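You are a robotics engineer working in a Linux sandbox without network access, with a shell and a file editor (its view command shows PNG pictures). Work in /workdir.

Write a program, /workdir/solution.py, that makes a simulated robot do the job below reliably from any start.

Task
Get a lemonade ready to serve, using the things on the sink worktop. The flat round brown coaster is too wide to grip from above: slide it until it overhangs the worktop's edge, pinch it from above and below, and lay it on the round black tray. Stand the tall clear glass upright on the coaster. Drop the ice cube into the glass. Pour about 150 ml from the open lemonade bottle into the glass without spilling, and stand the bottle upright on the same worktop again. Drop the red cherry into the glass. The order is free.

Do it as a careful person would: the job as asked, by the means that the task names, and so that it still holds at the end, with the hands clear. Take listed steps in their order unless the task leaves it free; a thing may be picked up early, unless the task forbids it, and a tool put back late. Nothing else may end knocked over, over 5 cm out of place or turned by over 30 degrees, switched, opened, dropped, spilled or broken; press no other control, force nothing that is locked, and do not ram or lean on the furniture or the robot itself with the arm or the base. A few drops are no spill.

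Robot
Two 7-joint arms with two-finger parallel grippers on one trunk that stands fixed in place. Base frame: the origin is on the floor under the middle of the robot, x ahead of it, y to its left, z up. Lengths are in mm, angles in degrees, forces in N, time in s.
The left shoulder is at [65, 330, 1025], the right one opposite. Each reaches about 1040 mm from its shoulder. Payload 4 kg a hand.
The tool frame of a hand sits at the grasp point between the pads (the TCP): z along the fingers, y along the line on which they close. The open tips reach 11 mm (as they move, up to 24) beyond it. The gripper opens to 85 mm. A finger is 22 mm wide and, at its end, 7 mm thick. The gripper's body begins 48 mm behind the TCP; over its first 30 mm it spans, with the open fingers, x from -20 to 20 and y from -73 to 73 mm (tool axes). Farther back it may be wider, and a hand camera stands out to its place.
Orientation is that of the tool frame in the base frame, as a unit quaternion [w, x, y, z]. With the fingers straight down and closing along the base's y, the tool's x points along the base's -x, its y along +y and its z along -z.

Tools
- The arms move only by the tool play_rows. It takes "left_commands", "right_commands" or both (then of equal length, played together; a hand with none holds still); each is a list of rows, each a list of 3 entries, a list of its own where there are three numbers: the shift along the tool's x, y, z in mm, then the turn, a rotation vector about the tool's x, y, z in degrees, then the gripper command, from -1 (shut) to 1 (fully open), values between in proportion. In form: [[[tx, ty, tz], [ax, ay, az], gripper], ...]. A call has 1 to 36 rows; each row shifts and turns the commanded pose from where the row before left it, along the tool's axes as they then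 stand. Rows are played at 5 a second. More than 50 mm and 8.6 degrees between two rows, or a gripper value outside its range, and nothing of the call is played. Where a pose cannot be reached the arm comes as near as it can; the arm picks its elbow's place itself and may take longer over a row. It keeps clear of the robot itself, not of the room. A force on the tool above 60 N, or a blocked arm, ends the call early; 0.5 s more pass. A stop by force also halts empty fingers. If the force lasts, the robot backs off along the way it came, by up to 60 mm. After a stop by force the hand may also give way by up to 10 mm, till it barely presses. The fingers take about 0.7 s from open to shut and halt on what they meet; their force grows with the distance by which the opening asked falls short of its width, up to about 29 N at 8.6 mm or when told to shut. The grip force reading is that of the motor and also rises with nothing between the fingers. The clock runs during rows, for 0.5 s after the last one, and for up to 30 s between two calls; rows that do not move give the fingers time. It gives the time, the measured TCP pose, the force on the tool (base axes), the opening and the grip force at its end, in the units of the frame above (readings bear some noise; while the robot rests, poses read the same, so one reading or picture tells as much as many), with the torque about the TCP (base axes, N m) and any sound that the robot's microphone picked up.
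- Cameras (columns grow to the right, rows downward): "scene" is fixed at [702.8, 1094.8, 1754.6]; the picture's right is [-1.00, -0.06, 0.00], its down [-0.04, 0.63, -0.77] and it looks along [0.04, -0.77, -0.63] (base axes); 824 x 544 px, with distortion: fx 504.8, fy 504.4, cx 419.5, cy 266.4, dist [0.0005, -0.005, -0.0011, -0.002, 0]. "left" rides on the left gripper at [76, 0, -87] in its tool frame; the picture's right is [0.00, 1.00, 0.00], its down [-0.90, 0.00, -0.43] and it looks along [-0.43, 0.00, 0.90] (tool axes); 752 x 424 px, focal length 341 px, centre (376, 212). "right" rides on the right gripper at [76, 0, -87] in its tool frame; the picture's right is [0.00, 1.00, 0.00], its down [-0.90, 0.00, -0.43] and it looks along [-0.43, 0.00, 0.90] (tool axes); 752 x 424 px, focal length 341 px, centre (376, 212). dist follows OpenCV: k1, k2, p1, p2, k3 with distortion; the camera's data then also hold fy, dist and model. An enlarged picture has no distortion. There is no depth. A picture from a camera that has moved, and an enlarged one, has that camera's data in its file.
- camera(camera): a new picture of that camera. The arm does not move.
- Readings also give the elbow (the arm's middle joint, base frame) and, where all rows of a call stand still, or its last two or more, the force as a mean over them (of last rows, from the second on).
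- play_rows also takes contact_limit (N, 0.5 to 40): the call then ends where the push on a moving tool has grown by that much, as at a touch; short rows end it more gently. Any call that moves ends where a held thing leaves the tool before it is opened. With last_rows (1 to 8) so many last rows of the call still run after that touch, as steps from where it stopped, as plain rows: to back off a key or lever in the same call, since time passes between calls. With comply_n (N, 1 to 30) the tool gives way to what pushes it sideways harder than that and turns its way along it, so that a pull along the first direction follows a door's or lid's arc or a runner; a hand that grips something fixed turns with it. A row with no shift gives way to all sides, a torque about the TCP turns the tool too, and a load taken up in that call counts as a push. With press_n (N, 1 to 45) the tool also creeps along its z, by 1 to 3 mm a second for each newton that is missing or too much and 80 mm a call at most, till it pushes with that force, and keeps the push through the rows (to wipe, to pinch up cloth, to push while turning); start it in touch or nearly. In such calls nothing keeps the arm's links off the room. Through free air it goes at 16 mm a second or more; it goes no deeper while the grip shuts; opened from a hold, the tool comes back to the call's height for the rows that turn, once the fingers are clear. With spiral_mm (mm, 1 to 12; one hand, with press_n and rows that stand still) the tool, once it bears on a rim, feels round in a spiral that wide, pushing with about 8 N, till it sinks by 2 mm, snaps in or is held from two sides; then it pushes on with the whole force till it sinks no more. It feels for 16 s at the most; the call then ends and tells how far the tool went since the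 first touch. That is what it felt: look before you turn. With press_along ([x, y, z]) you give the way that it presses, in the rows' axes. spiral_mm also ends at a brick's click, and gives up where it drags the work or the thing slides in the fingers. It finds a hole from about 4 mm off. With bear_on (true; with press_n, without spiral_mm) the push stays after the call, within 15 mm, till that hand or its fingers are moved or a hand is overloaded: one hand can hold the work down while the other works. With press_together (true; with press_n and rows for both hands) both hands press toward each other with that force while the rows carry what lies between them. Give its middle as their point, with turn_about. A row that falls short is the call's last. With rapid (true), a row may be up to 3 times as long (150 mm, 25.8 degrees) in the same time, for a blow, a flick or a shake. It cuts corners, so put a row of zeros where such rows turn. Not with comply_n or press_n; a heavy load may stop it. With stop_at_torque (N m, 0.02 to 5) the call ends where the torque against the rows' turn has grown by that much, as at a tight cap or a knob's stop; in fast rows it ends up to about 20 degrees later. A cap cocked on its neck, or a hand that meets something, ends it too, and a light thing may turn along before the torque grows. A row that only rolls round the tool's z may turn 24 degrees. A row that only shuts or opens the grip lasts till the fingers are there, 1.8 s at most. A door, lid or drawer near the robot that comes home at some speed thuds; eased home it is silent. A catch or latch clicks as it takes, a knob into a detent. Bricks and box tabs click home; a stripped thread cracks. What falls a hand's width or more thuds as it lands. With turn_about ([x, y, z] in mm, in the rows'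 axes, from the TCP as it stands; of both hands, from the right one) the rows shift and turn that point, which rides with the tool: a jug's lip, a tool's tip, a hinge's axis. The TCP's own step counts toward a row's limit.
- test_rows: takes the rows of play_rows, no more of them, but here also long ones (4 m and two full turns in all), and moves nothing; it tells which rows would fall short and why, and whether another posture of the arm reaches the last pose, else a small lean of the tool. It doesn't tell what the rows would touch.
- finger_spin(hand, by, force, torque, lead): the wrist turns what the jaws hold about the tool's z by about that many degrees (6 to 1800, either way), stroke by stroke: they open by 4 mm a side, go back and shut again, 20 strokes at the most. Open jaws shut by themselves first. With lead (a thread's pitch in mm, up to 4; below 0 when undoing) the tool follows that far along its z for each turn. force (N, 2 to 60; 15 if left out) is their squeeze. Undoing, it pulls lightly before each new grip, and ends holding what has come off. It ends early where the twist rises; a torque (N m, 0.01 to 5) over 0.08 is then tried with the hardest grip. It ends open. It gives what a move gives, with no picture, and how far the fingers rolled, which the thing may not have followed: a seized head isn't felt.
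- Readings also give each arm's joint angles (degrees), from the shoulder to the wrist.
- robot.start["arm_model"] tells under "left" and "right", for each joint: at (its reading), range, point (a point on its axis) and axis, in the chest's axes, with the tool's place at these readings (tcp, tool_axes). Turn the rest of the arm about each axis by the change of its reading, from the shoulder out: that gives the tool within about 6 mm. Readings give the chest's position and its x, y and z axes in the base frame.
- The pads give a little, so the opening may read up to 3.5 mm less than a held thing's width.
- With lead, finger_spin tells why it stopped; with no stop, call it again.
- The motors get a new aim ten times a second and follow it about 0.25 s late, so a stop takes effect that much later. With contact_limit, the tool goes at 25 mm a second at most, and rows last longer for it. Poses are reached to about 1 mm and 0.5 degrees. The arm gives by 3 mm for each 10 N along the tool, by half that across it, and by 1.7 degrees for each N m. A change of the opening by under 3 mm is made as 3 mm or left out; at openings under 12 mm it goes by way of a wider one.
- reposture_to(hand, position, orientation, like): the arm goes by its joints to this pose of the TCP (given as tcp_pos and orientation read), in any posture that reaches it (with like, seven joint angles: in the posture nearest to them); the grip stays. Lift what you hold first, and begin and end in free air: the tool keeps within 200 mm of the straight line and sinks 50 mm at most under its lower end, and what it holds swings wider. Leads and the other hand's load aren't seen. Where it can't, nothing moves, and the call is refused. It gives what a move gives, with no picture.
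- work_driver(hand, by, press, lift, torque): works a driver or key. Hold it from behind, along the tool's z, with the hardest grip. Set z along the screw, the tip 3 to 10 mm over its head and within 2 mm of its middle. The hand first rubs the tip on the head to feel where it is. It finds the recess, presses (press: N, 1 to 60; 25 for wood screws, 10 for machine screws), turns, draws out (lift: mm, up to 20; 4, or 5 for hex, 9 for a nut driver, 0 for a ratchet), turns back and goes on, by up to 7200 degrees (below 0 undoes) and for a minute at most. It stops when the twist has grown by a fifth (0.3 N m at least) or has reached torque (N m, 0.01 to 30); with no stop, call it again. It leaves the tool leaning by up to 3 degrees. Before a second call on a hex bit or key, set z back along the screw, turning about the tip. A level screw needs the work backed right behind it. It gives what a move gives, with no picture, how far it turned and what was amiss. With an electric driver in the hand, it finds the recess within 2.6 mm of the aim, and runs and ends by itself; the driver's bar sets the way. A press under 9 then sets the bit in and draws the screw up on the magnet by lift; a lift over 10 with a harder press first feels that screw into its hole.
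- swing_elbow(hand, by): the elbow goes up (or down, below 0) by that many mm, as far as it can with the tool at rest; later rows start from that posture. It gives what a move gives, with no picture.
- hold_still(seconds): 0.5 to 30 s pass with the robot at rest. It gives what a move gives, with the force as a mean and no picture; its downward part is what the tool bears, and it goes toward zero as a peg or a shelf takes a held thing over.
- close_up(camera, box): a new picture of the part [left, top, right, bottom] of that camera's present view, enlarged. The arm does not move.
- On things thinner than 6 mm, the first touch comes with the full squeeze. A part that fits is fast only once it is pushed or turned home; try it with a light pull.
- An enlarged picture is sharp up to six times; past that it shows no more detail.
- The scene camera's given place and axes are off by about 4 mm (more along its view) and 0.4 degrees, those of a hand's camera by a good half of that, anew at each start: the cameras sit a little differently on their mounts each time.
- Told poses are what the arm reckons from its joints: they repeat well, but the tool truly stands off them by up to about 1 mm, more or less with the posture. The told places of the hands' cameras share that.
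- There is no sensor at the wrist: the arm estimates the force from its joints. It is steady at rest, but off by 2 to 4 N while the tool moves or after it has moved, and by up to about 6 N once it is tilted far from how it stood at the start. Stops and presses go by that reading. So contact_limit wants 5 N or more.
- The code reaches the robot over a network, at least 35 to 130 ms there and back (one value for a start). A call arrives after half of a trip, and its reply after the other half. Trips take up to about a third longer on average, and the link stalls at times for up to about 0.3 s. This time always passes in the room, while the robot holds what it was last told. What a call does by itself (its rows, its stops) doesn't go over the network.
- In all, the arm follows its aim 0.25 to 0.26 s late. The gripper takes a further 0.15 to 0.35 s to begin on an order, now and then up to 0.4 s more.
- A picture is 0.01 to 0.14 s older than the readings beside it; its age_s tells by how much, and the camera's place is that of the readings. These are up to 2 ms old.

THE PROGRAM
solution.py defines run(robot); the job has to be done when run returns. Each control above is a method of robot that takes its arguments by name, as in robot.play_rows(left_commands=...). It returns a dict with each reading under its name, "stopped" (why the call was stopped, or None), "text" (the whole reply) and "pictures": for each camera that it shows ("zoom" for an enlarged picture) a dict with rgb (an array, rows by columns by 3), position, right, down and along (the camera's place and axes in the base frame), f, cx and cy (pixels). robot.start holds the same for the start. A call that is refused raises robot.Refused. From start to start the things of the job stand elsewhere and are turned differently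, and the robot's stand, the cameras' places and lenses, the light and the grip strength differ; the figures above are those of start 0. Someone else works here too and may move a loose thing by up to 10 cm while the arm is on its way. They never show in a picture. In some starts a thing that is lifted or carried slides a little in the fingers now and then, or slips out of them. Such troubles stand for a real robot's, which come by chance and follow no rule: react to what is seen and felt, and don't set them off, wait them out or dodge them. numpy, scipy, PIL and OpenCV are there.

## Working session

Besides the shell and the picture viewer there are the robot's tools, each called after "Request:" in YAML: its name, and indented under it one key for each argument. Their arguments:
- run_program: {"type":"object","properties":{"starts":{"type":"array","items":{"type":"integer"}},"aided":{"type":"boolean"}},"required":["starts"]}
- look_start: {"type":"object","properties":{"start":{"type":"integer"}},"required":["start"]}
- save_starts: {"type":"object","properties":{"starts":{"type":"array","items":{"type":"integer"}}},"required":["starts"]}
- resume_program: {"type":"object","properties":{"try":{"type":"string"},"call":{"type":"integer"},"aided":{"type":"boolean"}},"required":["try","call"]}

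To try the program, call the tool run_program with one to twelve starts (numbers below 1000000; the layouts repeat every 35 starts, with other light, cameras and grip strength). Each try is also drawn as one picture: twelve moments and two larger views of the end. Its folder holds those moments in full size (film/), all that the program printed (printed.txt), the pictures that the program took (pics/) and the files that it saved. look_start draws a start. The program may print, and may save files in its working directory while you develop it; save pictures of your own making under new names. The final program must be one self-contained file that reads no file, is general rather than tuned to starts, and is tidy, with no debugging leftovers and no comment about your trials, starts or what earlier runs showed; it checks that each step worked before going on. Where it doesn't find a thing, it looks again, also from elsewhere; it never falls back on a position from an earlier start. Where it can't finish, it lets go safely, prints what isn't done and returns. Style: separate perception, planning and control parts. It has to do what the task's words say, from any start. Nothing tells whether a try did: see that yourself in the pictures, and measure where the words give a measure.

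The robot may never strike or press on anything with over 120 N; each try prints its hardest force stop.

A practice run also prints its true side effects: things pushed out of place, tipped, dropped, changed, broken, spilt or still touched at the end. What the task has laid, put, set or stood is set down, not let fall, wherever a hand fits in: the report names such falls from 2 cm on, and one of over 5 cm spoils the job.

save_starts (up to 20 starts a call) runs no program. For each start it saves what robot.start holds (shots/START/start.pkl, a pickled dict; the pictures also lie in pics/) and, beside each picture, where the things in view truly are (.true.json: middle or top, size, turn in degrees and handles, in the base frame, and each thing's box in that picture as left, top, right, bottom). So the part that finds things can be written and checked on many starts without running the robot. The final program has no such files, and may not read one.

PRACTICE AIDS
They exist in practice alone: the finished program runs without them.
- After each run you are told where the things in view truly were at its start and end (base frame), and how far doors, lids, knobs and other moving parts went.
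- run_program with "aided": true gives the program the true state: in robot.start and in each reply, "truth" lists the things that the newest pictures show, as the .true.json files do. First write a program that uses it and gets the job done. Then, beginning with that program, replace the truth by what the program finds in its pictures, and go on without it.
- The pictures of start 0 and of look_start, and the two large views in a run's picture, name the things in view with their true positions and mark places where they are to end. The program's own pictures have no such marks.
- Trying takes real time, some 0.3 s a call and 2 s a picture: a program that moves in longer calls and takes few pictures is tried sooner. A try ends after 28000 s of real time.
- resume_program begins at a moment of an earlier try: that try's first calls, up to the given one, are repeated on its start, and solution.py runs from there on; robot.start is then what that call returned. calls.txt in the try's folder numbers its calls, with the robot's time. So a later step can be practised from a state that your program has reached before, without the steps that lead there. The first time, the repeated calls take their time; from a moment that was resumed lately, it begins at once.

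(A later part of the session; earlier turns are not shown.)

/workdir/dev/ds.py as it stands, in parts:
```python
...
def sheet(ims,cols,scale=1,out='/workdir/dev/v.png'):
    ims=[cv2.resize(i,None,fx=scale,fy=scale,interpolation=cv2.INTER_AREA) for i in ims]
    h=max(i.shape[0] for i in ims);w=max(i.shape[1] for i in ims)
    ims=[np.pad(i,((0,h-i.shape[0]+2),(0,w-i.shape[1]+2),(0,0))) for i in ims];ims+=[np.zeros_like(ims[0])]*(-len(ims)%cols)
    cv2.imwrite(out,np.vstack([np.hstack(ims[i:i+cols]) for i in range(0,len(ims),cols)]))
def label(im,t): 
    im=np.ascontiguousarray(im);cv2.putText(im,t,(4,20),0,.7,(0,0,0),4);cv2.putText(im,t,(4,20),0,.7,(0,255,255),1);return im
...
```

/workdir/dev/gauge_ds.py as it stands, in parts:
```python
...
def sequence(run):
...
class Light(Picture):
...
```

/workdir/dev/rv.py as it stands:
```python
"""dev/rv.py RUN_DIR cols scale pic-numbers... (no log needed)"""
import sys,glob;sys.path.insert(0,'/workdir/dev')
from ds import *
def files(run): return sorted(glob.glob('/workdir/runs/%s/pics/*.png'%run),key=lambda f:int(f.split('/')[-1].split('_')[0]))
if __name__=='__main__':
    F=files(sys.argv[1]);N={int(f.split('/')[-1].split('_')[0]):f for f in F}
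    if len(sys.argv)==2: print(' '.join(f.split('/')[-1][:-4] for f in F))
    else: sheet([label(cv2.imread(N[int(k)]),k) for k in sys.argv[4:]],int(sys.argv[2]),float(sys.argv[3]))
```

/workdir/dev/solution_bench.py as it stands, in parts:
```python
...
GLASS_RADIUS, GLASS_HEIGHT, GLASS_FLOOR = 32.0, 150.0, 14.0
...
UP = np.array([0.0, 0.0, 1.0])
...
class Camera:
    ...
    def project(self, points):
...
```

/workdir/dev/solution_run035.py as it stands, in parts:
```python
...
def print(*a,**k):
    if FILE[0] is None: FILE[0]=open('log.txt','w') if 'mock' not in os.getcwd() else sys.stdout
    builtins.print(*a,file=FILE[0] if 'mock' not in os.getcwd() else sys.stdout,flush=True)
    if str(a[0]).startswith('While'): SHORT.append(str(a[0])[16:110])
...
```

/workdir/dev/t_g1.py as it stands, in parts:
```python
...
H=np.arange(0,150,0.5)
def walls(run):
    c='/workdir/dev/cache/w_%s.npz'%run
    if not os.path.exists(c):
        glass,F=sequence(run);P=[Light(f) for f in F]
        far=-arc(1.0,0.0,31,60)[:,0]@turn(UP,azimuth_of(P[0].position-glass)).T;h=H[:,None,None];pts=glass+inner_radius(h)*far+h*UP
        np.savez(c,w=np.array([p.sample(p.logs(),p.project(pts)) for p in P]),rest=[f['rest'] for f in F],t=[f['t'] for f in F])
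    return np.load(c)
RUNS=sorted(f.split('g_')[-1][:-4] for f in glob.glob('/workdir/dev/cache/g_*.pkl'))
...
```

```bash
cd /workdir; cat src/36_planner.py; cat dev/gauge_ds.py; cat dev/t_g1.py; cat dev/t_g2.py; cat dev/ed.py
```

```text
class Planner:
    """Chooses the hand and the poses for a step. Each method gives its plans best first."""

    SUITABLE = 3.0    # the cost up to which a posture is as good as the planned one

    def __init__(self, arms, world, bystanders, variety=0.0):
        self.arms, self.world, self.bystanders = arms, world, bystanders
        self.moves, self.judge = Moves(arms, world), Judge(arms, world, bystanders, variety)

    def supposing(self, name, place):
        return Planner(self.arms, self.world.with_place(name, place), self.bystanders, self.judge.variety)

    def by_either_hand(self, *stages, sides=SIDES):
        return sorted((plan for side in sides for plan in self.judge.search(Plan(side), *stages)),
                      key=lambda plan: plan.cost)

    def onward(self, state, *stages):
        """Plans that go on from where a hand is now."""
        return self.judge.search(state, *stages)

    # ---- the steps ----

    def push(self):
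        """Draw the coaster to a place on the edge at which it can be pinched."""
        plans, moves = [], self.moves
        for slant in sorted(range(-60, 61, 12), key=abs):
            pushes = self.by_either_hand(moves.forks(slant), moves.draws, moves.leaves)
            if pushes:
                spot = pushes[0].legs[1].poses[-1].place(pushes[0].hold.foot)
                pinches = self.supposing("coaster", spot).pinch()
                plans += [replace(push, cost=push.cost + pinches[0].cost) for push in pushes if pinches]
            if plans and min(plan.cost for plan in plans) < 8.5 + abs(slant) / 12:
                break
        return sorted(plans, key=lambda plan: plan.cost)

    def shove(self):
        return self.by_either_hand(self.moves.shoves)

    def pinch(self):
        return self.by_either_hand(self.moves.pinches, self.moves.lays, self.moves.lowerings)

    def shift(self, name, goal, halts=False):
        return self.by_either_hand(self.moves.side_grasps(name), self.moves.carries(goal, halts), self.moves.releases)

    def drop(self, name):
        return self.by_either_hand(self.moves.top_grasps(name), self.moves.drops)

    def pour(self):
        plans = self.by_either_hand(self.moves.side_grasps("bottle"), self.moves.pour_starts, self.moves.pours)
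        return [plan for plan in plans if self.watch(plan)] or plans

    def watch(self, pouring):
        """Plans for the other hand that let it see a pouring and keep out of its way."""
        bystanders = {**self.bystanders, pouring.side: pouring.last_leg}
        return Judge(self.arms, self.world, bystanders, self.judge.variety).search(
            Plan(OTHER[pouring.side]), self.moves.watches(pouring.legs[-1].tilt))

    def make_room(self, plan_step, needed):
        """Plans that stand the glass or the bottle aside, if that frees the way for a step that needs other things."""
        for name in ("glass", "bottle"):
            if name in needed or name not in self.world.places or self.world.rests_on(name, "tray", TRAY_RADIUS):
                continue
            if plan_step(self.supposing(name, None)):
                for place in self.moves.free_places(name, self.world.places[name])[:12]:
                    plans = self.shift(name, place)
                    if plans and plan_step(self.supposing(name, place)):
                        return plans
        return []

    # ---- getting there ----

    def escape(self, state, opening):
        """The short way out for a hand that stands too close to something; none if it stands free."""
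        now = state.poses[-1]
        if self.judge.clearance(now, opening) > MARGIN + 4:
            return []
        ways = [[now, now.backed(back), now.backed(back).moved(UP * rise)]
                for back, rise in ((0, 110), (40, 90), (90, 60), (90, 0))]
        _, costs = self.judge.follow(state.side, ways, np.tile(state.postures[-1], (len(ways), 1)))
        room = [np.mean([min(self.judge.clearance(pose, opening), 20.0) for pose in sweep(way, 15.0, 5.0)])
                for way in ways]
        return ways[np.argmax(room - np.minimum(costs, 100.0))][1:]

    def fitted(self, plan, arrivals):
        """Ways that arrive at the plan's first pose, dearer as they leave the arm less able to go on; best first."""
        postures = np.array([plan.postures[0]] + [way.postures[-1] for way in arrivals])
        _, costs = self.judge.follow(plan.side, [plan.poses[:1] + plan.poses] * len(postures), postures)
        costs, elbows = np.minimum(costs, 6.0), self.arms[plan.side].links(postures)[:, Arm.ELBOW]
        strays = np.linalg.norm(elbows - elbows[0], axis=1)
        extras = 3 * np.maximum(0, costs - costs[0]) + np.maximum(0, strays - 90) / 35
        return sorted((replace(way, cost=way.cost + extra) for way, extra in zip(arrivals, extras[1:])),
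                      key=lambda way: way.cost)

    def suits(self, state, plan):
        """Whether an arm that has come to the plan's first pose is about as able to go on as was planned."""
        return self.fitted(plan, [state])[0].cost < self.SUITABLE

    def direct_way(self, state, plan, limit):
        """Poses that lead to the plan's first pose without a change of posture and within a cost, or None."""
        ways = self.fitted(plan, self.onward(state, self.moves.transits(plan.poses[0])))
        return ways[0].poses[1:] if ways and ways[0].cost < limit else None

    def ways_with_swing(self, state, plan):
        """A way up into free air, and those that lead from there, in a new posture, down to the plan."""
        downs = self.fitted(plan, self.judge.search(Plan(plan.side), self.moves.heights(plan.poses[0]),
                                                    self.moves.transits(plan.poses[0])))
        options = [(up, [down for down in downs
                         if self.judge.swing_is_clear(plan.side, up.postures[-1], down.postures[0])])
                   for up in self.onward(state, self.moves.heights(state.poses[-1])) or [state]]
        return min(((up, downs) for up, downs in options if downs), key=lambda pair: pair[0].cost + pair[1][0].cost,
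                   default=(state, []))
"""Gauge sequences of a run, with or without log: cached as small crops."""
from nolog import *
import os,pickle
def sequence(run):
    c='/workdir/dev/cache/g_%s.pkl'%run
    if os.path.exists(c): return pickle.load(open(c,'rb'))
    r=Run(run);N=sorted(r.F);C=[l.split() for l in open('/workdir/runs/%s/calls.txt'%run)]
    pc=[k for k,x in enumerate(C) if x[3] in('camera','close_up')]
    hs=[k for k,x in enumerate(C) if x[3]=='hold_still']
    if not hs: return None
    i=sum(k<hs[-1] for k in pc);j=i
    while 'zoom' in r.F[N[j-1]]: j-=1
    P=[r.pic(N[j-1]),r.pic(N[j])]
    d=P[1].axes[2]+(376-P[1].centre[0])/P[1].focal[0]*P[1].axes[0]+(212-P[1].centre[1])/P[1].focal[0]*P[1].axes[1];centre=P[0].position+d*(P[0].position[2]-1000)/-d[2];centre[2]=920
    glass=sharpen(PATTERNS['glass'],P,candidates(PATTERNS['glass'],P,grid(centre,60,6.),6.)[0],6.,1.5).place
    frames=[]
    for k in range(j+3,i+1):
        d=raw(r.F[N[k]]);d['position']=pose_of(d).place(r.eye[r.side[N[k]]]);del d['rgb']
        frames.append(dict(data=d,file=r.F[N[k]],t=float(C[pc[k]][1]),rest=C[pc[k]-1][3]=='hold_still'))
    pickle.dump((glass,frames),open(c,'wb'));return glass,frames
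class Light(Picture):
    def __init__(s,f):
        d={**f['data'],'rgb':cv2.imread(f['file'])[...,::-1].copy()};Camera.__init__(s,d);s.rgb=d['rgb']
if __name__=='__main__':
    ims=[]
    for run in sys.argv[1:]:
        glass,F=sequence(run);P=[Light(f) for f in F];G=Gauge(P[0],glass,0);print(run,glass.round(1),[None if (v:=G.read(p)) is None else round(v-19) for p in P[1:]])
        c=P[0].project(glass+UP*75).astype(int)
        for p in P[1:8]:
            ch=p.logs()-P[0].logs();ims.append(np.clip(128+ch[:,c[0]-110:c[0]+110,::-1]*1500,0,255).astype(np.uint8))
    sheet(ims,7,1)
from gauge_ds import *
H=np.arange(0,150,0.5)
def walls(run):
    c='/workdir/dev/cache/w_%s.npz'%run
    if not os.path.exists(c):
        glass,F=sequence(run);P=[Light(f) for f in F]
        far=-arc(1.0,0.0,31,60)[:,0]@turn(UP,azimuth_of(P[0].position-glass)).T;h=H[:,None,None];pts=glass+inner_radius(h)*far+h*UP
        np.savez(c,w=np.array([p.sample(p.logs(),p.project(pts)) for p in P]),rest=[f['rest'] for f in F],t=[f['t'] for f in F])
    return np.load(c)
RUNS=sorted(f.split('g_')[-1][:-4] for f in glob.glob('/workdir/dev/cache/g_*.pkl'))
if __name__=='__main__':
    ims=[]
    for run in RUNS[int(sys.argv[1]):int(sys.argv[2])]:
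        w=walls(run)['w'];ch=w-w[0];ch-=np.median(ch[:,H>105],(1,2),keepdims=True)
        k=np.median(ch,2)[-45:].transpose(1,0,2)[::-1];k=np.pad(k,((0,0),(45-k.shape[1],0),(0,0)))
        ims.append(label(cv2.resize(np.clip(100+k[...,::-1]*250,0,255).astype(np.uint8),(45*3,200),interpolation=cv2.INTER_AREA),run[-3:]))
    sheet(ims,12)
from t_g1 import *
from scipy.ndimage import uniform_filter1d
def edge(w,ref,gamma=2.2,band=8):
    ch=w-ref;g=np.median(ch[H>105],(0,1))
    a=np.exp(w-g);b=np.exp(ref)
    if gamma: a=(np.maximum(a-25,1)**gamma).mean(2);b=(np.maximum(b-25,1)**gamma).mean(2);D=a-b;n=np.median(b[(H>45)&(H<85)])*gamma
    else: D=(w-g-ref).mean(2);n=1
    S=uniform_filter1d(D,band,axis=0);E=np.zeros_like(S);k=band//2+1
    E[k:-k]=S[:-2*k]-S[2*k:]
    return np.median(E,1)/n
if __name__=='__main__':
    ims=[]
    for run in RUNS:
        w=walls(run)['w'];k=np.array([edge(x,w[0],float(sys.argv[1])) for x in w])[-40:].T[::-1];k=np.pad(k,((0,0),(40-k.shape[1],0)));k=np.hstack([k,k[:,-1:],k[:,-1:],k[:,-1:]])
        im=np.zeros(k.shape+(3,),np.uint8);im[k>.03]=(120,0,0);im[k>.06]=(0,150,0);im[k>.1]=(0,220,220);im[k>.2]=(255,255,255)
        ims.append(label(cv2.resize(im,(43*3,200),interpolation=cv2.INTER_NEAREST),run[-3:]))
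    sheet([np.pad(i,((0,1),(0,1),(0,0)),constant_values=90) for i in ims],12)
def sub(f,a,b):
    f='/workdir/'+(f if '/' in f else __import__('glob').glob('src/%s*'%f,root_dir='/workdir')[0]);s=open(f).read(); assert s.count(a)>=1,(f,a); open(f,'w').write(s.replace(a,b,1))
def cut(f,a,b,new):
    f='/workdir/'+(f if '/' in f else __import__('glob').glob('src/%s*'%f,root_dir='/workdir')[0]);s=open(f).read(); i=s.index(a); j=s.index(b,i) if b else len(s); open(f,'w').write(s[:i]+new+s[j:])
```

```bash
cd /workdir; cat src/20_picture.py; grep -n "class Dosing" -A45 src/*.py; grep -n "class Tilt" -A50 src/*.py; cat dev/nolog.py
```

```text
# ======================================================================
# Perception
# ======================================================================

class Camera:
    """Where a camera stands and how it maps the room."""

    def __init__(self, data):
        self.position = np.array(data["position"], float)
        self.axes = np.array([data["right"], data["down"], data["along"]], float)
        self.focal = np.float32([data["f"], data.get("fy", data["f"])])
        self.centre = np.float32([data["cx"], data["cy"]])
        self.dist = np.float32(data.get("dist", np.zeros(5)))
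        self.size = np.array(data["rgb"].shape[1::-1])

    def project(self, points):
        offsets = (np.asarray(points) - self.position).astype(np.float32)
        seen = (offsets.reshape(-1, 3) @ self.axes.T.astype(np.float32)).reshape(offsets.shape)
        depth = np.maximum(seen[..., 2], 1.0)
        x, y = seen[..., 0] / depth, seen[..., 1] / depth
        if self.dist.any():
            k1, k2, p1, p2, k3 = self.dist
            r = np.minimum(x * x + y * y, 2.0)
            bulge = 1 + r * (k1 + r * (k2 + r * k3))
            x, y = (x * bulge + 2 * p1 * x * y + p2 * (r + 2 * x * x),
                    y * bulge + 2 * p2 * x * y + p1 * (r + 2 * y * y))
        (fx, fy), (cx, cy) = self.focal, self.centre
        return np.stack([x * fx + cx, y * fy + cy], -1)

    def pixel_size(self, points):
        """Millimetres per pixel at points."""
        return np.maximum((points - self.position) @ self.axes[2], 1.0) / self.focal[0]

    def in_frame(self, pose):
        """The same view, with the camera's place given in another frame."""
        other = copy.copy(self)
        other.position, other.axes = pose.local(self.position), self.axes @ pose.R
        return other

    def box_around(self, points):
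        """The part of the picture, in its own proportions, that holds these points."""
        pixels = np.clip(self.project(points), 0, self.size)
        share = np.clip((np.ptp(pixels, axis=0) / self.size).max(), 1 / 6, 1.0)
        corner = np.clip((pixels.min(0) + pixels.max(0) - share * self.size) / 2, 0, (1 - share) * self.size)
        return [int(value) for value in (*corner, *(corner + share * self.size))]


class Picture(Camera):
    """A picture and the maps that are derived from it."""

    def __init__(self, data, hidden=()):
        """hidden: the corners of bodies that are known to block the view."""
        super().__init__(data)
        self.rgb = data["rgb"]
        logs = self.logs()
        self.free = self.masked(np.ones(logs.shape[:2], np.float32), hidden)
        gx, gy = (cv2.Scharr(logs, cv2.CV_32F, *order) / 32 for order in ((1, 0), (0, 1)))
        squares = np.dstack([(gx * gx - gy * gy).mean(2), (2 * gx * gy).mean(2), (gx * gx + gy * gy).mean(2)])
        squares *= cv2.erode(self.free, np.ones((5, 5)))[..., None]
        energy = cv2.GaussianBlur(squares[..., 2], (0, 0), min(self.focal[0] / 200, 8.0))
        grain = max(4 * float(np.median(energy[self.free > 0])), 2e-5)
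        hues = logs[..., :2] - logs[..., 1:]
        hues -= np.median(hues[self.free > 0], 0)
        self.tints = cv2.pyrDown(np.dstack([hues, np.abs(hues).sum(2), np.log1p(energy / grain)]))
        self.edge_maps = list(self.edges(squares, grain))

    def logs(self):
        return np.log(cv2.GaussianBlur(self.rgb.astype(np.float32), (0, 0), 0.7) + 25.0)

    @staticmethod
    def edges(squares, grain):
        """Ever coarser maps of the doubled direction of lines, as long as each line stands out (0 to 1)."""
        near = cv2.GaussianBlur(squares, (0, 0), 0.9)
        for level in range(4):
            around = cv2.GaussianBlur(near[..., 2], (0, 0), 3.0)
            yield near[..., :2] / (0.7 * near[..., 2] + 0.6 * around + grain * 0.5 ** (level / 2))[..., None]
            near = cv2.GaussianBlur(cv2.pyrDown(near), (0, 0), 0.5)

    def masked(self, mask, bodies):
        for body in bodies:
            ahead = body[(body - self.position) @ self.axes[2] > 10]
            if len(ahead) > 2:
                outline = cv2.convexHull(np.clip(self.project(ahead), -30000, 30000).astype(np.int32))
                cv2.fillConvexPoly(mask, outline, 0.0)
        return mask

    def without(self, bodies, beyond=None):
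        """The same picture without the parts that show these bodies, or that lie beyond an area."""
        other = copy.copy(self)
        other.free = self.masked(self.free.copy(), bodies)
        if beyond is not None:
            other.free *= 1 - self.masked(np.ones_like(self.free), [beyond])
        return other

    def colourless(self):
        """The same picture without its red or yellow patches and those that are overexposed."""
        other = copy.copy(self)
        warmth = cv2.resize(self.tints[..., 0] + self.tints[..., 1], self.free.shape[::-1])
        for mask, spread in ((warmth > 0.5, 25), (self.rgb.max(2) > 250, 5)):
            cores = cv2.erode(mask.astype(np.uint8), np.ones((5, 5)))
            other.free = other.free * (1 - cv2.dilate(cores, np.ones((spread, spread))))
        return other

    @staticmethod
    def sample(image, pixels):
        """The values of a map at these pixels; zero outside of it."""
        flat = pixels.reshape(-1, 2)
        padded = np.zeros((-(-len(flat) // 1024) * 1024, 2), np.float32)
        padded[:len(flat)] = flat
        values = cv2.remap(image, padded.reshape(-1, 1024, 2), None, cv2.INTER_LINEAR)
        return values.reshape(len(padded), -1)[:len(flat)].reshape(pixels.shape[:-1] + image.shape[2:])

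    def shows(self, points):
        return self.sample(self.free, self.project(points))

    def tint(self, points, weights):
        """A weighted sum of redness, yellowness, saturation and texture at the points, and whether they are in view."""
        pixels = self.project(points)
        return self.sample(self.tints, pixels / 2) @ np.float32(weights), self.sample(self.free, pixels)

    def support(self, points, tangents, tolerance):
        """How well a line in the picture runs along each tangent, within so many mm of its point."""
        pixels = self.project(points)
        along = self.project(points + tangents) - pixels
        a, b = along[..., 0], along[..., 1]
        width = tolerance / np.median(self.pixel_size(points.reshape(-1, 3)[::7]))
        level = int(np.clip(round(math.log2(width)), 0, 3))
        found = self.sample(self.edge_maps[level], pixels / 2 ** level)
        return (found[..., 0] * (b * b - a * a) - found[..., 1] * 2 * a * b) / (a * a + b * b + 1e-12)
src/34_moves.py:57:class Dosing:
src/34_moves.py-58-    """Decides how the bottle is tipped, from the amounts that are seen in the glass after each step."""
src/34_moves.py-59-
src/34_moves.py-60-    YIELD, WEIR = 25.0, 15.0    # ml that a degree frees; ml that flow in a step at one degree over the brim
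src/34_moves.py-61-
src/34_moves.py-62-    def __init__(self, amount):
src/34_moves.py-63-        self.amount, self.gain = amount, 0.0
src/34_moves.py-64-
src/34_moves.py-65-    def note(self, amount):
src/34_moves.py-66-        self.amount, self.gain = amount, float(np.clip(amount - self.amount, 0.0, 18.0))
src/34_moves.py-67-
src/34_moves.py-68-    def is_enough(self):
src/34_moves.py-69-        """Whether the stream that is still under way makes up what is missing."""
src/34_moves.py-70-        return self.amount + 0.7 * self.gain >= SERVING
src/34_moves.py-71-
src/34_moves.py-72-    def step(self):
src/34_moves.py-73-        """Degrees by which to tip on, for a flow that dwindles as the glass fills."""
src/34_moves.py-74-        wanted = float(np.clip((SERVING - self.amount) / 3, 4.0, 12.0))
src/34_moves.py-75-        return wanted / self.YIELD + 0.6 * (wanted - self.gain) / self.WEIR
src/34_moves.py-76-
src/34_moves.py-77-
src/34_moves.py-78-class Moves:
src/34_moves.py-79-    """The ways in which each thing can be handled. A stage yields the legs that might follow a plan."""
src/34_moves.py-80-
src/34_moves.py-81-    TOP_GRASPS = (  # the pitch; that of the look before, and its sight line, oblique because steel glares from above
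src/34_moves.py-82-        (40, 40, 12), (50, 50, 4), (90, 90, 38), (82, 82, 44), (68, 50, 4), (90, 50, 4))
src/34_moves.py-83-    FITS = (  # room between the pads, margin, how far off the thing's middle (of its width), and the cost of that
src/34_moves.py-84-        (36, MARGIN, 0, 0.0), (20, MARGIN, 0, 0.7), (11, 0.0, 0, 2.5), (11, 0.0, -0.3, 4.0), (11, 0.0, 0.3, 4.0))
src/34_moves.py-85-    FORK_OPENING, PINCH_OPENING, LAY_OPENING = 55.0, 50.0, 26.0
src/34_moves.py-86-    RESTS_INSIDE = 15.0    # of the coaster's middle, behind the worktop's edge
src/34_moves.py-87-    LIFT = 66.0            # of a carried thing's foot: it clears the tray's rim even if the thing slides a little
src/34_moves.py-88-
src/34_moves.py-89-    def __init__(self, arms, world):
src/34_moves.py-90-        self.arms, self.world = arms, world
src/34_moves.py-91-
src/34_moves.py-92-    def azimuths(self, side, place, widest, step):
src/34_moves.py-93-        """Directions in which a hand may point at a place, with their turn from the arm's own."""
src/34_moves.py-94-        outward = azimuth_of(place - self.arms[side].shoulder)
src/34_moves.py-95-        return [(outward + swing, abs(swing)) for swing in np.arange(-widest, widest + 1, step)]
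src/34_moves.py-96-
src/34_moves.py-97-    def reach_cost(self, side, place):
src/34_moves.py-98-        return apart(place, self.arms[side].shoulder) / 400
src/34_moves.py-99-
src/34_moves.py-100-    # ---- a free hand ----
src/34_moves.py-101-
src/34_moves.py-102-    def views(self, target, azimuth, elevation, distance):
src/34_moves.py:28:class Tilt:
src/34_moves.py-29-    """Poses of the hand that tip the bottle about its lip over the glass."""
src/34_moves.py-30-    hold: Hold
src/34_moves.py-31-    glass: np.ndarray
src/34_moves.py-32-    azimuth: float     # where the hand points
src/34_moves.py-33-    sense: float       # +1 tips the bottle's mouth to the hand's right
src/34_moves.py-34-
src/34_moves.py-35-    ANGLES = (0, 30, 45, 60, 75, 90, 110)
src/34_moves.py-36-    SHORT = (100, 40, 10, 8, 7, 7, 7)          # of the lip, before the middle of the glass
src/34_moves.py-37-    ABOVE = (140, 110, 75, 38, 24, 20, 20)     # of the lip, over the rim
src/34_moves.py-38-
src/34_moves.py-39-    @property
src/34_moves.py-40-    def flow(self):
src/34_moves.py-41-        return heading(self.azimuth - 90 * self.sense)
src/34_moves.py-42-
src/34_moves.py-43-    def lip(self, angle):
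src/34_moves.py-44-        short, above = np.interp(angle, self.ANGLES, self.SHORT), np.interp(angle, self.ANGLES, self.ABOVE)
src/34_moves.py-45-        return self.glass - self.flow * short + UP * (GLASS_HEIGHT + above)
src/34_moves.py-46-
src/34_moves.py-47-    def pose(self, angle):
src/34_moves.py-48-        lip = UP * BOTTLE_HEIGHT + heading(self.hold.azimuth - 90 * self.sense) * (MOUTH_RADIUS - 2)
src/34_moves.py-49-        R = turn(heading(self.azimuth), self.sense * angle) @ self.hold.level(self.azimuth)
src/34_moves.py-50-        return holding(self.hold.point(lip), self.lip(angle), R)
src/34_moves.py-51-
src/34_moves.py-52-    def poses(self, begin, end):
src/34_moves.py-53-        between = [angle for angle in self.ANGLES if min(begin, end) < angle < max(begin, end)]
src/34_moves.py-54-        return [self.pose(angle) for angle in sorted(between, reverse=end < begin) + [end]]
src/34_moves.py-55-
src/34_moves.py-56-
src/34_moves.py-57-class Dosing:
src/34_moves.py-58-    """Decides how the bottle is tipped, from the amounts that are seen in the glass after each step."""
src/34_moves.py-59-
src/34_moves.py-60-    YIELD, WEIR = 25.0, 15.0    # ml that a degree frees; ml that flow in a step at one degree over the brim
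src/34_moves.py-61-
src/34_moves.py-62-    def __init__(self, amount):
src/34_moves.py-63-        self.amount, self.gain = amount, 0.0
src/34_moves.py-64-
src/34_moves.py-65-    def note(self, amount):
src/34_moves.py-66-        self.amount, self.gain = amount, float(np.clip(amount - self.amount, 0.0, 18.0))
src/34_moves.py-67-
src/34_moves.py-68-    def is_enough(self):
src/34_moves.py-69-        """Whether the stream that is still under way makes up what is missing."""
src/34_moves.py-70-        return self.amount + 0.7 * self.gain >= SERVING
src/34_moves.py-71-
src/34_moves.py-72-    def step(self):
src/34_moves.py-73-        """Degrees by which to tip on, for a flow that dwindles as the glass fills."""
src/34_moves.py-74-        wanted = float(np.clip((SERVING - self.amount) / 3, 4.0, 12.0))
src/34_moves.py-75-        return wanted / self.YIELD + 0.6 * (wanted - self.gain) / self.WEIR
src/34_moves.py-76-
src/34_moves.py-77-
src/34_moves.py-78-class Moves:
"""Rebuild Pictures of a run without log.pkl."""
import sys,json,glob,cv2,numpy as np;sys.path.insert(0,'/workdir');sys.path.insert(0,'/workdir/dev')
from solution_bench import *
from rv import files,sheet,label
DOWN=np.array([-0.9035,0,-0.4286]);ALONG=np.array([-0.4286,0,0.9035])
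CAM=np.array([[0,1,0],DOWN,ALONG])
def raw(f):
    d=json.load(open(f[:-4]+'.json'));d['rgb']=cv2.imread(f)[...,::-1].copy();return d
def pose_of(d):
    A=np.array([d['right'],d['down'],d['along']]);R=A.T@CAM;u,_,v=np.linalg.svd(R);R=u@v
    return Pose(np.array(d['position'])-R@EYE,R)
class Run:
    def __init__(s,run):
        F=files(run);s.F={};s.side={};last=None
        s.eye={}
        for f in F:
            n,c=f.split('/')[-1][:-4].split('_');n=int(n)
            if c in('left','right'): last=c
            if n==0:
                if c!='scene': d=raw(f);s.eye[c]=find_eye(Picture(d).in_frame(pose_of(d)))
                continue
            s.F[n]=f;s.side[n]=c if c!='zoom' else last
    def pic(s,n,width=85.0):
        d=raw(s.F[n])
        if s.side[n]=='scene': return Picture(d)
        pose=pose_of(d);fingers=[finger_parts(width,side) for side in(1,-1)]
        hidden=[np.vstack(pair) for parts in fingers for pair in zip(parts,parts[1:3])]
        hidden+=[np.vstack([parts[2],parts[2]-UP*25]) for parts in fingers]
        return Picture({**d,'position':pose.place(s.eye[s.side[n]])},[pose.place(p) for p in hidden])
```

```bash
cd /workdir; export OMP_NUM_THREADS=1 OPENBLAS_NUM_THREADS=1; cd dev; python t_g2.py 2.2; ls cache | head -5; ls cache | wc -l
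```

```text
024_start156.pkl
024_start157.pkl
024_start158.pkl
024_start159.pkl
024_start160.pkl
168
```

View /workdir/dev/v.png

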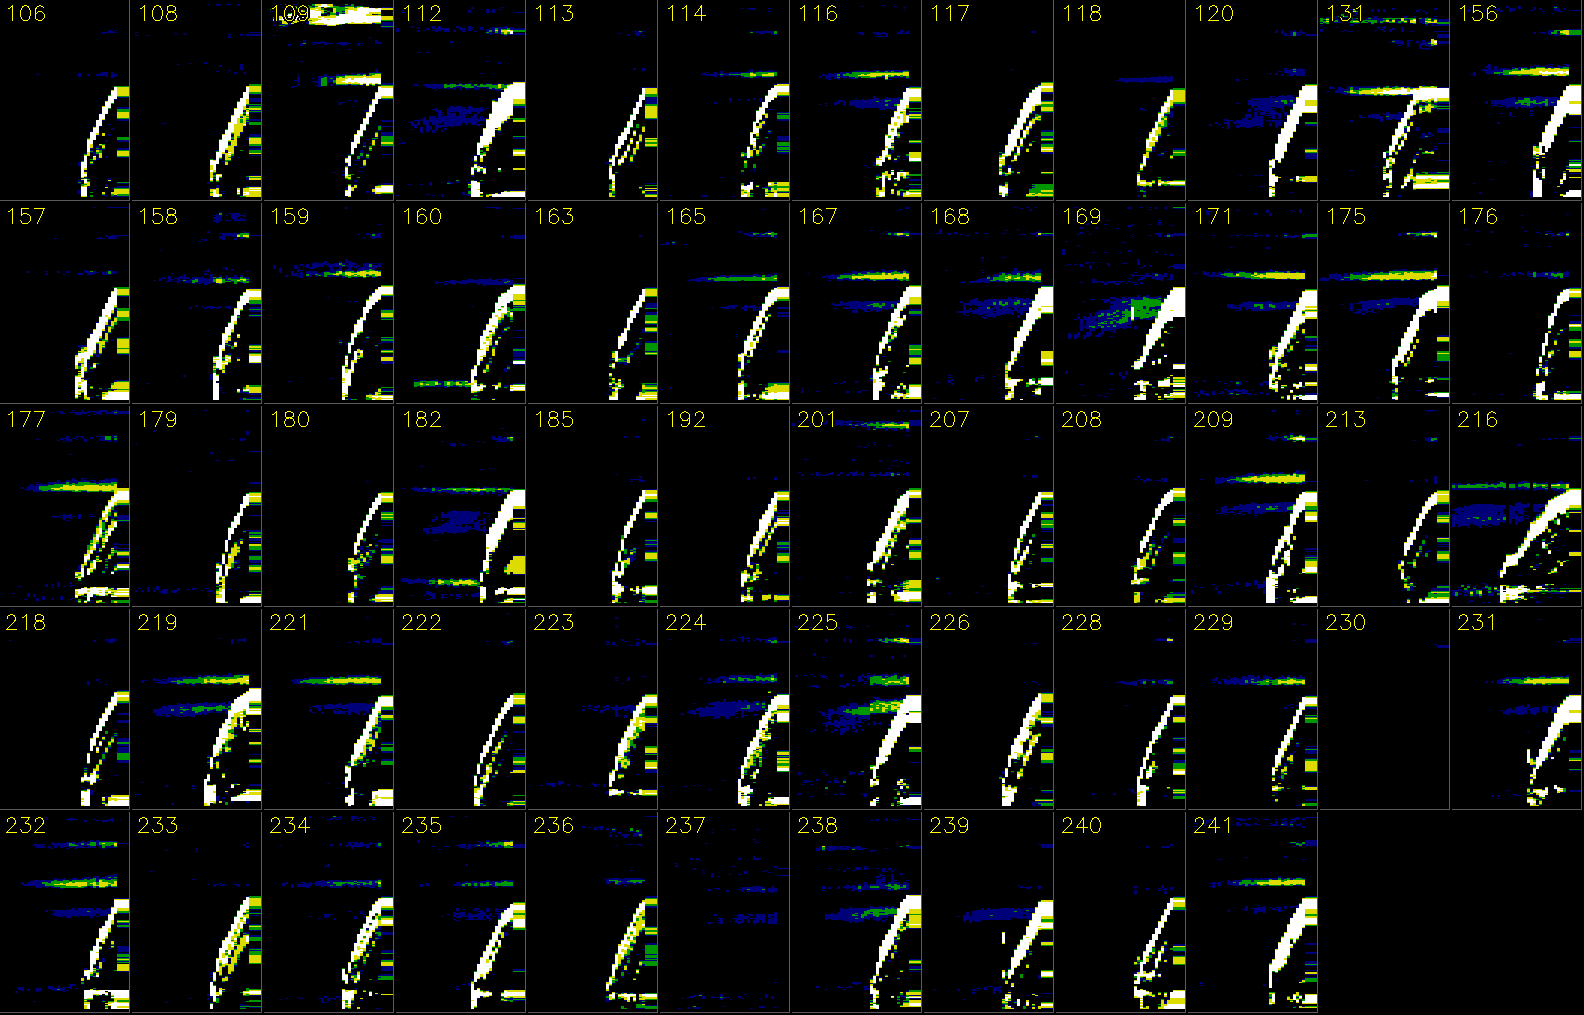

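```bash
cd /workdir/dev; export OMP_NUM_THREADS=1 OPENBLAS_NUM_THREADS=1
cat > t_g3.py <<'EOF'
from t_g1 import *
from scipy.ndimage import uniform_filter1d
class Old:
    def __init__(s,w): s.sel=(H>=10)&(H<145);s.H=H[s.sel];s.dry=[w[s.sel]];s.has_risen=False
    def read(s,wall):
        wall=wall[s.sel];change=wall-np.array(s.dry);change-=np.median(change[:,s.H>105],(1,2),keepdims=True)
        strength=np.percentile(np.abs(change).mean(3).min(0),25,axis=1);wet=np.cumsum(np.clip(strength/0.022-1,-1,1))
        if wet.max()>=8: s.has_risen=True;return s.H[wet.argmax()]
        if not s.has_risen: s.dry.append(wall)
class New:
    def __init__(s,w,T=0.1,reach=25):
        s.T=T;s.reach=reach;s.level=GLASS_FLOOR;s.has_risen=False;s.walls=[];s.levels=[];s.walls.append(s.lin(w));s.levels.append(0)
    def lin(s,w): return (np.maximum(np.exp(w)-25,1)**2.2).mean(2)
    def steps(s,wall):
        old=np.array(s.walls);gain=np.median(old[:,H>105]/wall[H>105],(1,2))[:,None,None]
        D=(wall*gain-old)/(2.2*np.median(old[0,(H>45)&(H<85)]))
        S=uniform_filter1d(D,8,axis=1);E=np.zeros_like(S);E[:,5:-5]=S[:,:-10]-S[:,10:]
        E=np.median(E,2);E[np.array(s.levels)[:,None]+6>H]=np.inf;E=E.min(0);E[np.isinf(E)]=0
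        return E
    def read(s,w):
        wall=s.lin(w);E=s.E=s.steps(wall)
        ok=(E>s.T)&(H>s.level-12)&(H<s.level+s.reach)
        if ok.any():
            top=H[ok].max();k=np.argmax(E*((H<=top)&(H>top-5)));s.level=H[k];s.has_risen=True;s.peak=E[k]
            s.walls.append(wall);s.levels.append(s.level);return s.level
        if not s.has_risen: s.walls.append(wall);s.levels.append(0)
if __name__=='__main__':
    ims=[]
    for run in RUNS:
        d=walls(run);w=d['w'];o=Old(w[0]);n=New(w[0],reach=35);K=[];L=[];O=[];P=[]
        for x in w[1:]:
            O.append(o.read(x));L.append(n.read(x));K.append(n.E);P.append(n.peak if L[-1] else 0)
        f=next((i for i,l in enumerate(L) if l),len(L))
        print(run[-3:],' '.join('%s%s/%s'%('r'*int(r),'-' if a is None else round(a),'-' if b is None else round(b)) for a,b,r in list(zip(L,O,d['rest'][1:]))[max(f-1,0):]),'| min peak %.2f rest %.2f'%(min([p for p in P if p] or [0]),P[-1]))
        k=np.array(K)[-40:].T[::-1];k=np.pad(k,((0,0),(40-k.shape[1],0)));k=np.hstack([k,k[:,-1:],k[:,-1:],k[:,-1:]])
        im=np.zeros(k.shape+(3,),np.uint8);im[k>.03]=(120,0,0);im[k>.06]=(0,150,0);im[k>.1]=(0,220,220);im[k>.2]=(255,255,255)
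        ims.append(label(cv2.resize(im,(43*3,200),interpolation=cv2.INTER_NEAREST),run[-3:]))
    sheet([np.pad(i,((0,1),(0,1),(0,0)),constant_values=90) for i in ims],12)
EOF
python t_g3.py; grep -n "GLASS_FLOOR\|DISPLACES\|SERVING" ../src/05*
```

```text
106 -/- 24/24 32/30 41/42 46/48 50/51 55/56 60/61 65/66 70/70 74/74 78/78 80/81 r82/82 | min peak 0.15 rest 0.15
108 -/- 28/22 24/24 32/32 40/41 44/44 48/48 54/54 59/60 64/64 69/70 72/72 76/76 80/80 r82/82 | min peak 0.15 rest 0.15
109 -/- 29/- 29/- 39/40 44/45 48/48 52/54 56/58 61/62 66/67 71/72 76/78 80/82 r82/82 | min peak 0.25 rest 0.25
112 -/- 23/20 32/29 38/38 44/44 48/49 56/56 60/60 69/68 68/70 72/72 76/77 78/80 80/82 82/82 r84/85 | min peak 0.40 rest 0.49
113 -/- 30/20 29/30 38/38 43/44 46/46 50/50 54/55 59/60 64/65 69/70 74/75 80/80 r82/80 | min peak 0.14 rest 0.15
114 -/- 34/- -/- 36/- 46/46 54/54 62/62 65/66 68/69 74/74 78/78 80/80 82/82 r84/83 | min peak 0.12 rest 0.27
116 -/- 28/- 28/- 32/- 44/45 52/53 58/58 62/62 66/67 71/72 77/78 80/80 r80/80 | min peak 0.21 rest 0.40
117 -/- 26/20 32/27 36/37 45/46 48/49 52/52 57/58 64/64 68/69 72/72 76/76 78/79 80/80 81/82 r84/84 | min peak 0.16 rest 0.16
118 -/- 16/20 26/24 31/30 42/42 46/48 50/51 55/56 62/62 66/66 70/70 74/75 78/80 r78/80 | min peak 0.16 rest 0.16
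120 -/- 28/21 27/26 38/38 45/46 49/50 54/54 59/60 63/64 67/68 72/73 78/78 80/82 r82/83 | min peak 0.43 rest 0.43
131 -/- 33/22 36/26 36/37 44/44 48/50 53/54 56/58 61/62 67/68 70/71 78/80 r78/80 78/79 78/79 78/79 78/79 79/82 78/83 r79/84 | min peak 0.13 rest 0.33
156 -/- 36/20 36/28 38/39 46/46 52/52 54/55 60/60 66/66 70/70 73/74 78/78 80/82 r82/82 | min peak 0.19 rest 0.49
157 -/- 30/29 33/24 35/24 35/34 44/44 48/48 50/51 56/56 60/60 66/66 70/71 75/76 79/80 82/82 r84/84 | min peak 0.12 rest 0.12
158 -/- 32/19 31/21 39/40 48/48 52/53 56/56 60/61 66/67 71/72 76/76 78/79 80/81 r82/82 | min peak 0.30 rest 0.30
159 -/- 24/24 34/31 42/42 48/48 54/55 58/58 60/60 67/68 72/73 76/76 78/78 80/81 82/83 r84/84 | min peak 0.25 rest 0.26
160 -/94 22/95 25/108 36/108 46/102 50/112 54/114 59/108 64/108 70/108 75/109 78/95 78/96 80/94 82/100 r85/94 | min peak 0.26 rest 0.26
163 -/- 21/25 28/34 34/36 46/46 48/48 52/52 59/60 65/66 68/69 72/72 76/77 80/81 r82/82 | min peak 0.12 rest 0.13
165 -/- 34/22 32/32 42/43 46/46 50/52 56/57 60/61 64/65 70/70 75/76 78/79 80/81 82/82 r82/83 | min peak 0.12 rest 0.21
167 -/- 22/22 33/32 41/42 46/46 49/50 56/57 63/64 66/67 70/70 74/76 79/80 82/84 r84/84 | min peak 0.31 rest 0.34
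168 -/- 28/20 26/26 34/34 44/45 49/50 53/54 58/58 63/64 67/68 72/73 77/78 82/82 r84/84 | min peak 0.19 rest 0.41
169 -/68 28/26 28/26 31/31 38/39 48/48 51/52 56/56 58/60 63/65 72/70 73/74 76/77 80/81 r82/82 | min peak 0.54 rest 0.66
171 -/- 36/18 39/22 37/32 40/41 45/46 50/50 55/54 60/60 64/64 70/70 74/75 79/80 r80/80 | min peak 0.15 rest 0.46
175 -/- 32/27 31/32 38/38 44/44 48/49 52/53 57/58 62/62 66/66 74/74 76/78 78/79 80/80 80/81 80/82 r84/84 | min peak 0.27 rest 0.32
176 -/- 24/14 32/19 40/22 48/48 61/62 63/64 70/70 76/76 79/79 80/81 81/82 r82/82 | min peak 0.16 rest 0.16
177 -/- 24/- 20/- 24/25 36/35 38/41 41/46 46/49 52/54 62/62 68/68 72/72 76/76 78/78 82/81 r82/84 | min peak 0.15 rest 0.32
179 -/- 30/22 28/24 34/25 45/46 54/54 59/59 63/64 65/66 72/72 78/78 80/80 r82/82 | min peak 0.13 rest 0.17
180 -/- 30/- 32/- 43/44 50/50 54/54 59/60 64/64 68/70 73/74 76/78 80/80 r82/82 | min peak 0.18 rest 0.18
182 -/- 22/20 30/20 49/50 54/54 57/58 61/62 66/67 72/72 76/76 78/80 81/82 r83/84 | min peak 0.45 rest 0.45
185 -/- 21/21 26/26 38/27 46/43 56/56 59/60 64/64 68/69 74/74 78/78 82/82 r84/84 | min peak 0.18 rest 0.18
192 -/- 20/20 21/22 35/34 42/42 48/48 52/52 60/62 64/64 67/68 72/72 76/77 80/81 r82/82 | min peak 0.17 rest 0.17
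201 -/- 30/16 29/29 36/37 44/44 46/47 50/50 56/56 61/62 66/66 71/72 76/76 78/78 80/80 82/82 r85/84 | min peak 0.18 rest 0.18
207 -/- 19/21 30/26 40/26 46/46 56/56 59/60 64/64 68/68 72/73 78/78 80/82 r82/82 | min peak 0.23 rest 0.23
208 -/- 21/22 32/32 44/45 48/48 52/52 57/58 62/62 68/69 72/72 76/76 79/80 81/82 82/83 r85/85 | min peak 0.16 rest 0.16
209 -/- 18/18 23/23 36/34 40/41 46/46 48/49 54/56 55/56 64/65 70/71 76/76 78/80 80/82 r82/82 | min peak 0.33 rest 0.33
213 -/- 30/- 32/- 43/44 46/48 50/51 54/56 61/62 65/66 70/70 74/74 77/78 79/80 80/82 r84/83 | min peak 0.14 rest 0.15
216 -/- 23/22 28/28 r34/34 34/34 35/36 35/35 40/42 42/43 46/48 50/54 r58/58 58/60 60/62 62/64 65/66 71/72 r76/76 75/76 77/78 79/80 80/80 81/82 82/83 r84/84 | min peak 0.21 rest 0.52
218 -/- 22/20 24/16 38/38 48/50 52/53 58/59 64/64 67/68 71/72 76/76 80/80 82/84 r85/85 | min peak 0.19 rest 0.19
219 -/- 19/19 22/18 34/34 44/44 49/50 56/56 60/60 63/64 69/69 74/75 78/78 80/80 80/81 82/83 84/86 r86/87 | min peak 0.38 rest 0.38
221 -/- 29/20 26/28 36/37 44/46 48/48 50/51 56/56 60/62 66/67 70/72 76/76 80/80 r81/82 | min peak 0.28 rest 0.28
222 -/- 22/21 29/30 38/38 43/44 46/47 52/52 58/59 64/64 67/68 72/72 76/76 78/79 81/81 r83/82 | min peak 0.15 rest 0.15
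223 -/- 22/21 26/26 35/36 45/46 49/50 54/54 58/58 62/63 69/70 73/74 76/76 80/80 r82/82 | min peak 0.33 rest 0.33
224 -/- 18/20 29/29 34/35 42/43 46/46 49/50 54/56 62/62 66/66 68/69 74/74 78/79 80/81 r82/82 | min peak 0.28 rest 0.28
225 -/- 31/29 28/28 34/35 42/42 47/48 50/52 56/56 62/62 65/66 69/76 74/75 78/78 80/81 r82/82 | min peak 0.17 rest 0.43
226 -/- 21/20 26/27 36/36 44/44 48/49 51/52 56/58 64/64 67/68 72/73 76/77 79/80 82/82 r84/84 | min peak 0.17 rest 0.17
228 -/- 21/21 26/24 34/36 41/42 46/47 54/54 57/58 60/62 65/66 68/70 74/75 80/80 r81/82 | min peak 0.28 rest 0.28
229 -/- 28/17 36/37 41/42 46/46 50/52 54/56 59/60 64/66 70/70 75/76 79/80 r82/81 | min peak 0.24 rest 0.24
230 r-/92 | min peak 0.00 rest 0.00
231 -/- 40/41 34/32 28/32 34/35 40/41 46/47 50/50 56/58 60/61 66/68 72/72 74/74 76/78 80/80 r82/82 | min peak 0.17 rest 0.36
232 -/- 30/19 28/28 41/42 45/46 50/51 58/58 60/60 64/64 68/69 74/74 80/80 r81/81 | min peak 0.35 rest 0.35
233 -/- 18/19 26/26 36/36 44/44 49/50 52/52 56/56 61/62 66/68 71/72 76/76 80/80 82/82 r83/82 | min peak 0.16 rest 0.16
234 -/- 28/26 26/24 34/25 41/42 47/48 54/54 58/58 62/62 67/68 71/72 76/76 78/79 80/81 r82/82 | min peak 0.28 rest 0.28
235 -/- 16/18 26/26 31/32 36/36 41/42 46/46 50/50 54/56 60/60 64/65 69/70 72/72 73/74 76/77 r78/78 | min peak 0.18 rest 0.18
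236 -/- 20/- 22/- 32/32 40/40 46/47 50/50 55/55 60/60 64/64 70/70 74/74 78/78 80/80 r82/82 | min peak 0.12 rest 0.12
237 r-/- | min peak 0.00 rest 0.00
238 -/94 18/94 24/94 33/94 44/94 49/94 54/94 58/94 62/94 68/94 73/94 78/94 80/94 84/94 r84/94 | min peak 0.30 rest 0.44
239 -/- 29/56 22/16 28/28 37/38 42/43 46/46 50/51 51/54 60/60 64/65 70/70 74/75 78/79 r80/80 | min peak 0.13 rest 0.35
240 -/- 28/24 24/25 33/32 41/42 46/47 50/50 54/54 58/59 64/64 68/68 72/73 78/78 80/82 r83/82 | min peak 0.17 rest 0.17
241 -/- 30/24 35/36 42/43 48/48 52/52 54/56 60/62 66/66 69/70 73/74 76/77 80/81 r82/82 | min peak 0.36 rest 0.36
6:GLASS_RADIUS, GLASS_HEIGHT, GLASS_FLOOR = 32.0, 150.0, 14.0
14:SERVING = 150.0                              # ml
15:DISPLACES = {"ice": 15.0, "cherry": 4.0}     # ml
```

View /workdir/dev/v.png

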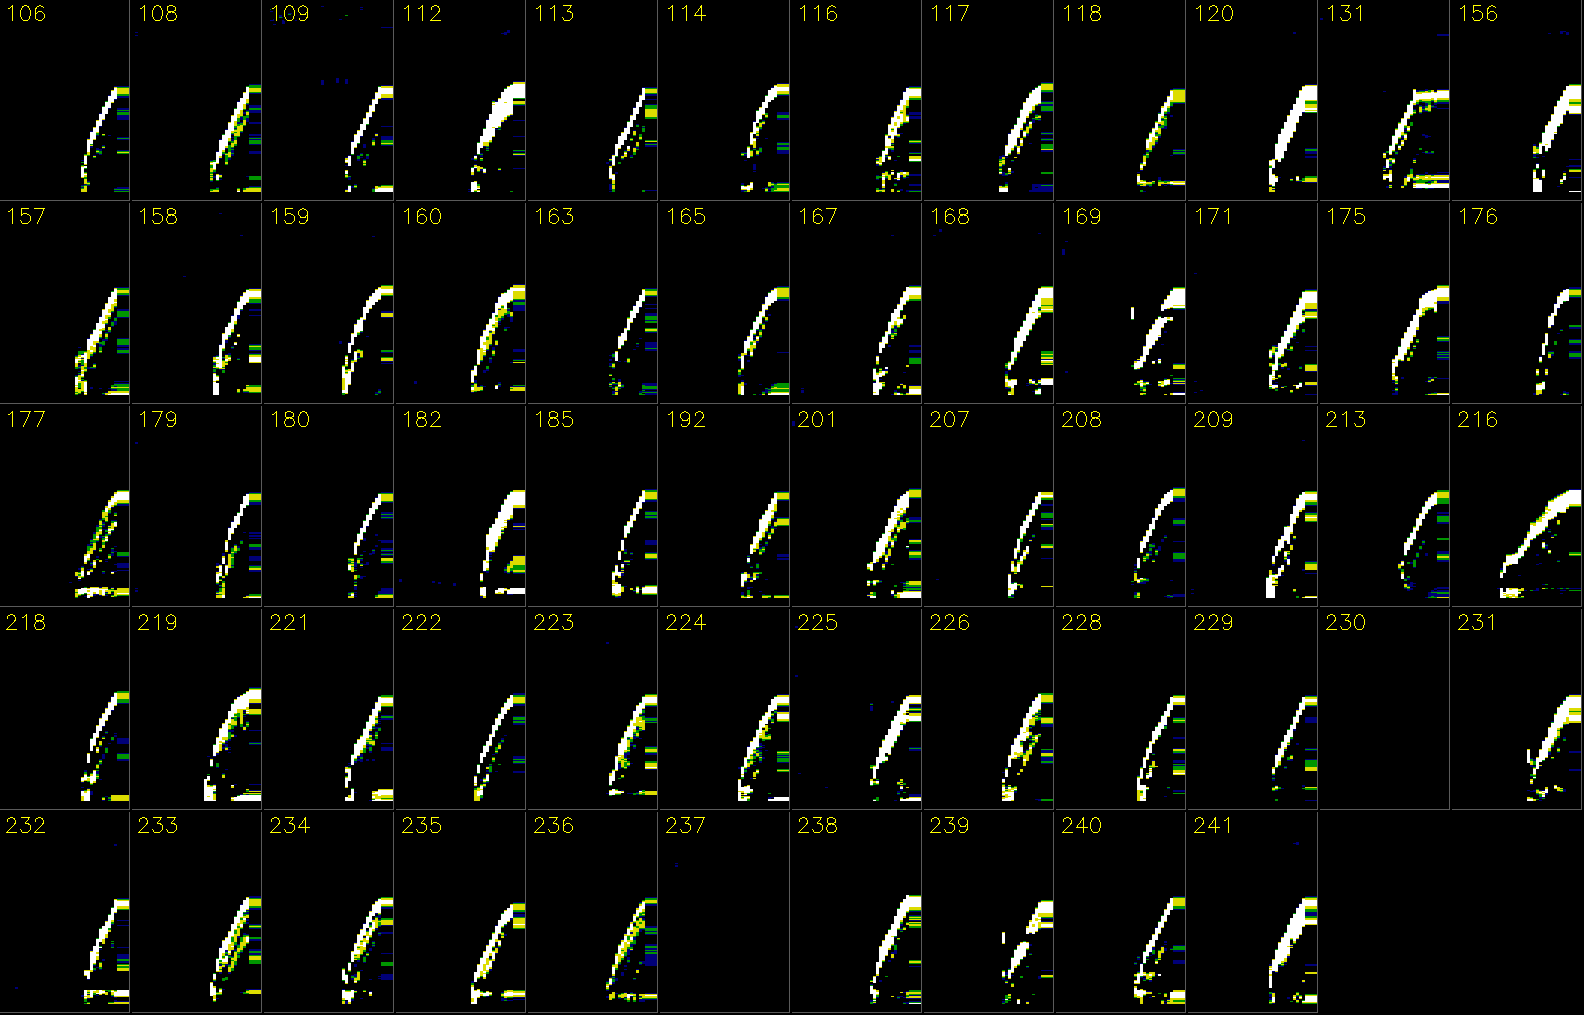

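```bash
cd /workdir/dev; export OMP_NUM_THREADS=1 OPENBLAS_NUM_THREADS=1
cat > t_g4.py <<'EOF'
from t_g1 import *
ims=[]
for run in RUNS:
    if run[-3:] not in ('131','177','236','157','109'): continue
    glass,F=sequence(run)
    for f in (F[0],F[-3],F[-1]):
        p=Light(f);c=p.project(glass+UP*75).astype(int);ims.append(label(cv2.resize(p.rgb[:,c[0]-110:c[0]+110,::-1].copy(),None,fx=1.1,fy=1.1),run[-3:]))
    print(run,glass.round(),(p.position-glass).round())
sheet(ims,6,1)
EOF
python t_g4.py; grep -n "def watches" -A22 ../src/34_moves.py
```

```text
021_start109 [ 544. -464.  920.] [-110.  314.  267.]
021_start131 [ 586. -500.  920.] [ 24. 392. 270.]
024_start157 [717. -51. 920.] [-293.   -1.  270.]
035_start177 [831.  66. 920.] [-257. -151.  269.]
037_start236 [ 584. -503.  920.] [-106.  270.  269.]
289:    def watches(self, tilt):
290-        """The other hand looks into the glass from the side, across the stream."""
291-        target = tilt.glass + UP * 75
292-
293-        def stage(plan):
294-            for slant, distance in itertools.product(range(20, 161, 10), (290, 340, 400)):
295-                azimuth = tilt.azimuth + tilt.sense * slant
296-                pose = holding(EYE, target - heading(azimuth) * distance + UP * 195, aim(azimuth, 0))
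297-                yield Leg([pose], abs(slant - 50) / 30 + distance / 100)
298-        return stage
299-
300-    # ---- ice and cherry ----
301-
302-    def top_grasps(self, name):
303-        place, width = self.world.places[name], WIDTHS[name]
304-        middle = place + UP * SHAPES[name][0][1] / 2
305-
306-        def stage(plan):
307-            outward = azimuth_of(place - self.arms[plan.side].shoulder)
308-            azimuths = [(azimuth, swing / 90) for azimuth, swing in self.azimuths(plan.side, place, 120, 20)]
309-            if name == "ice":
310-                azimuths = [(self.world.ice_yaw + quarter + off,
311-                             abs(off) / 10 + abs(wrap(self.world.ice_yaw + quarter + off - outward)) / 90)
```

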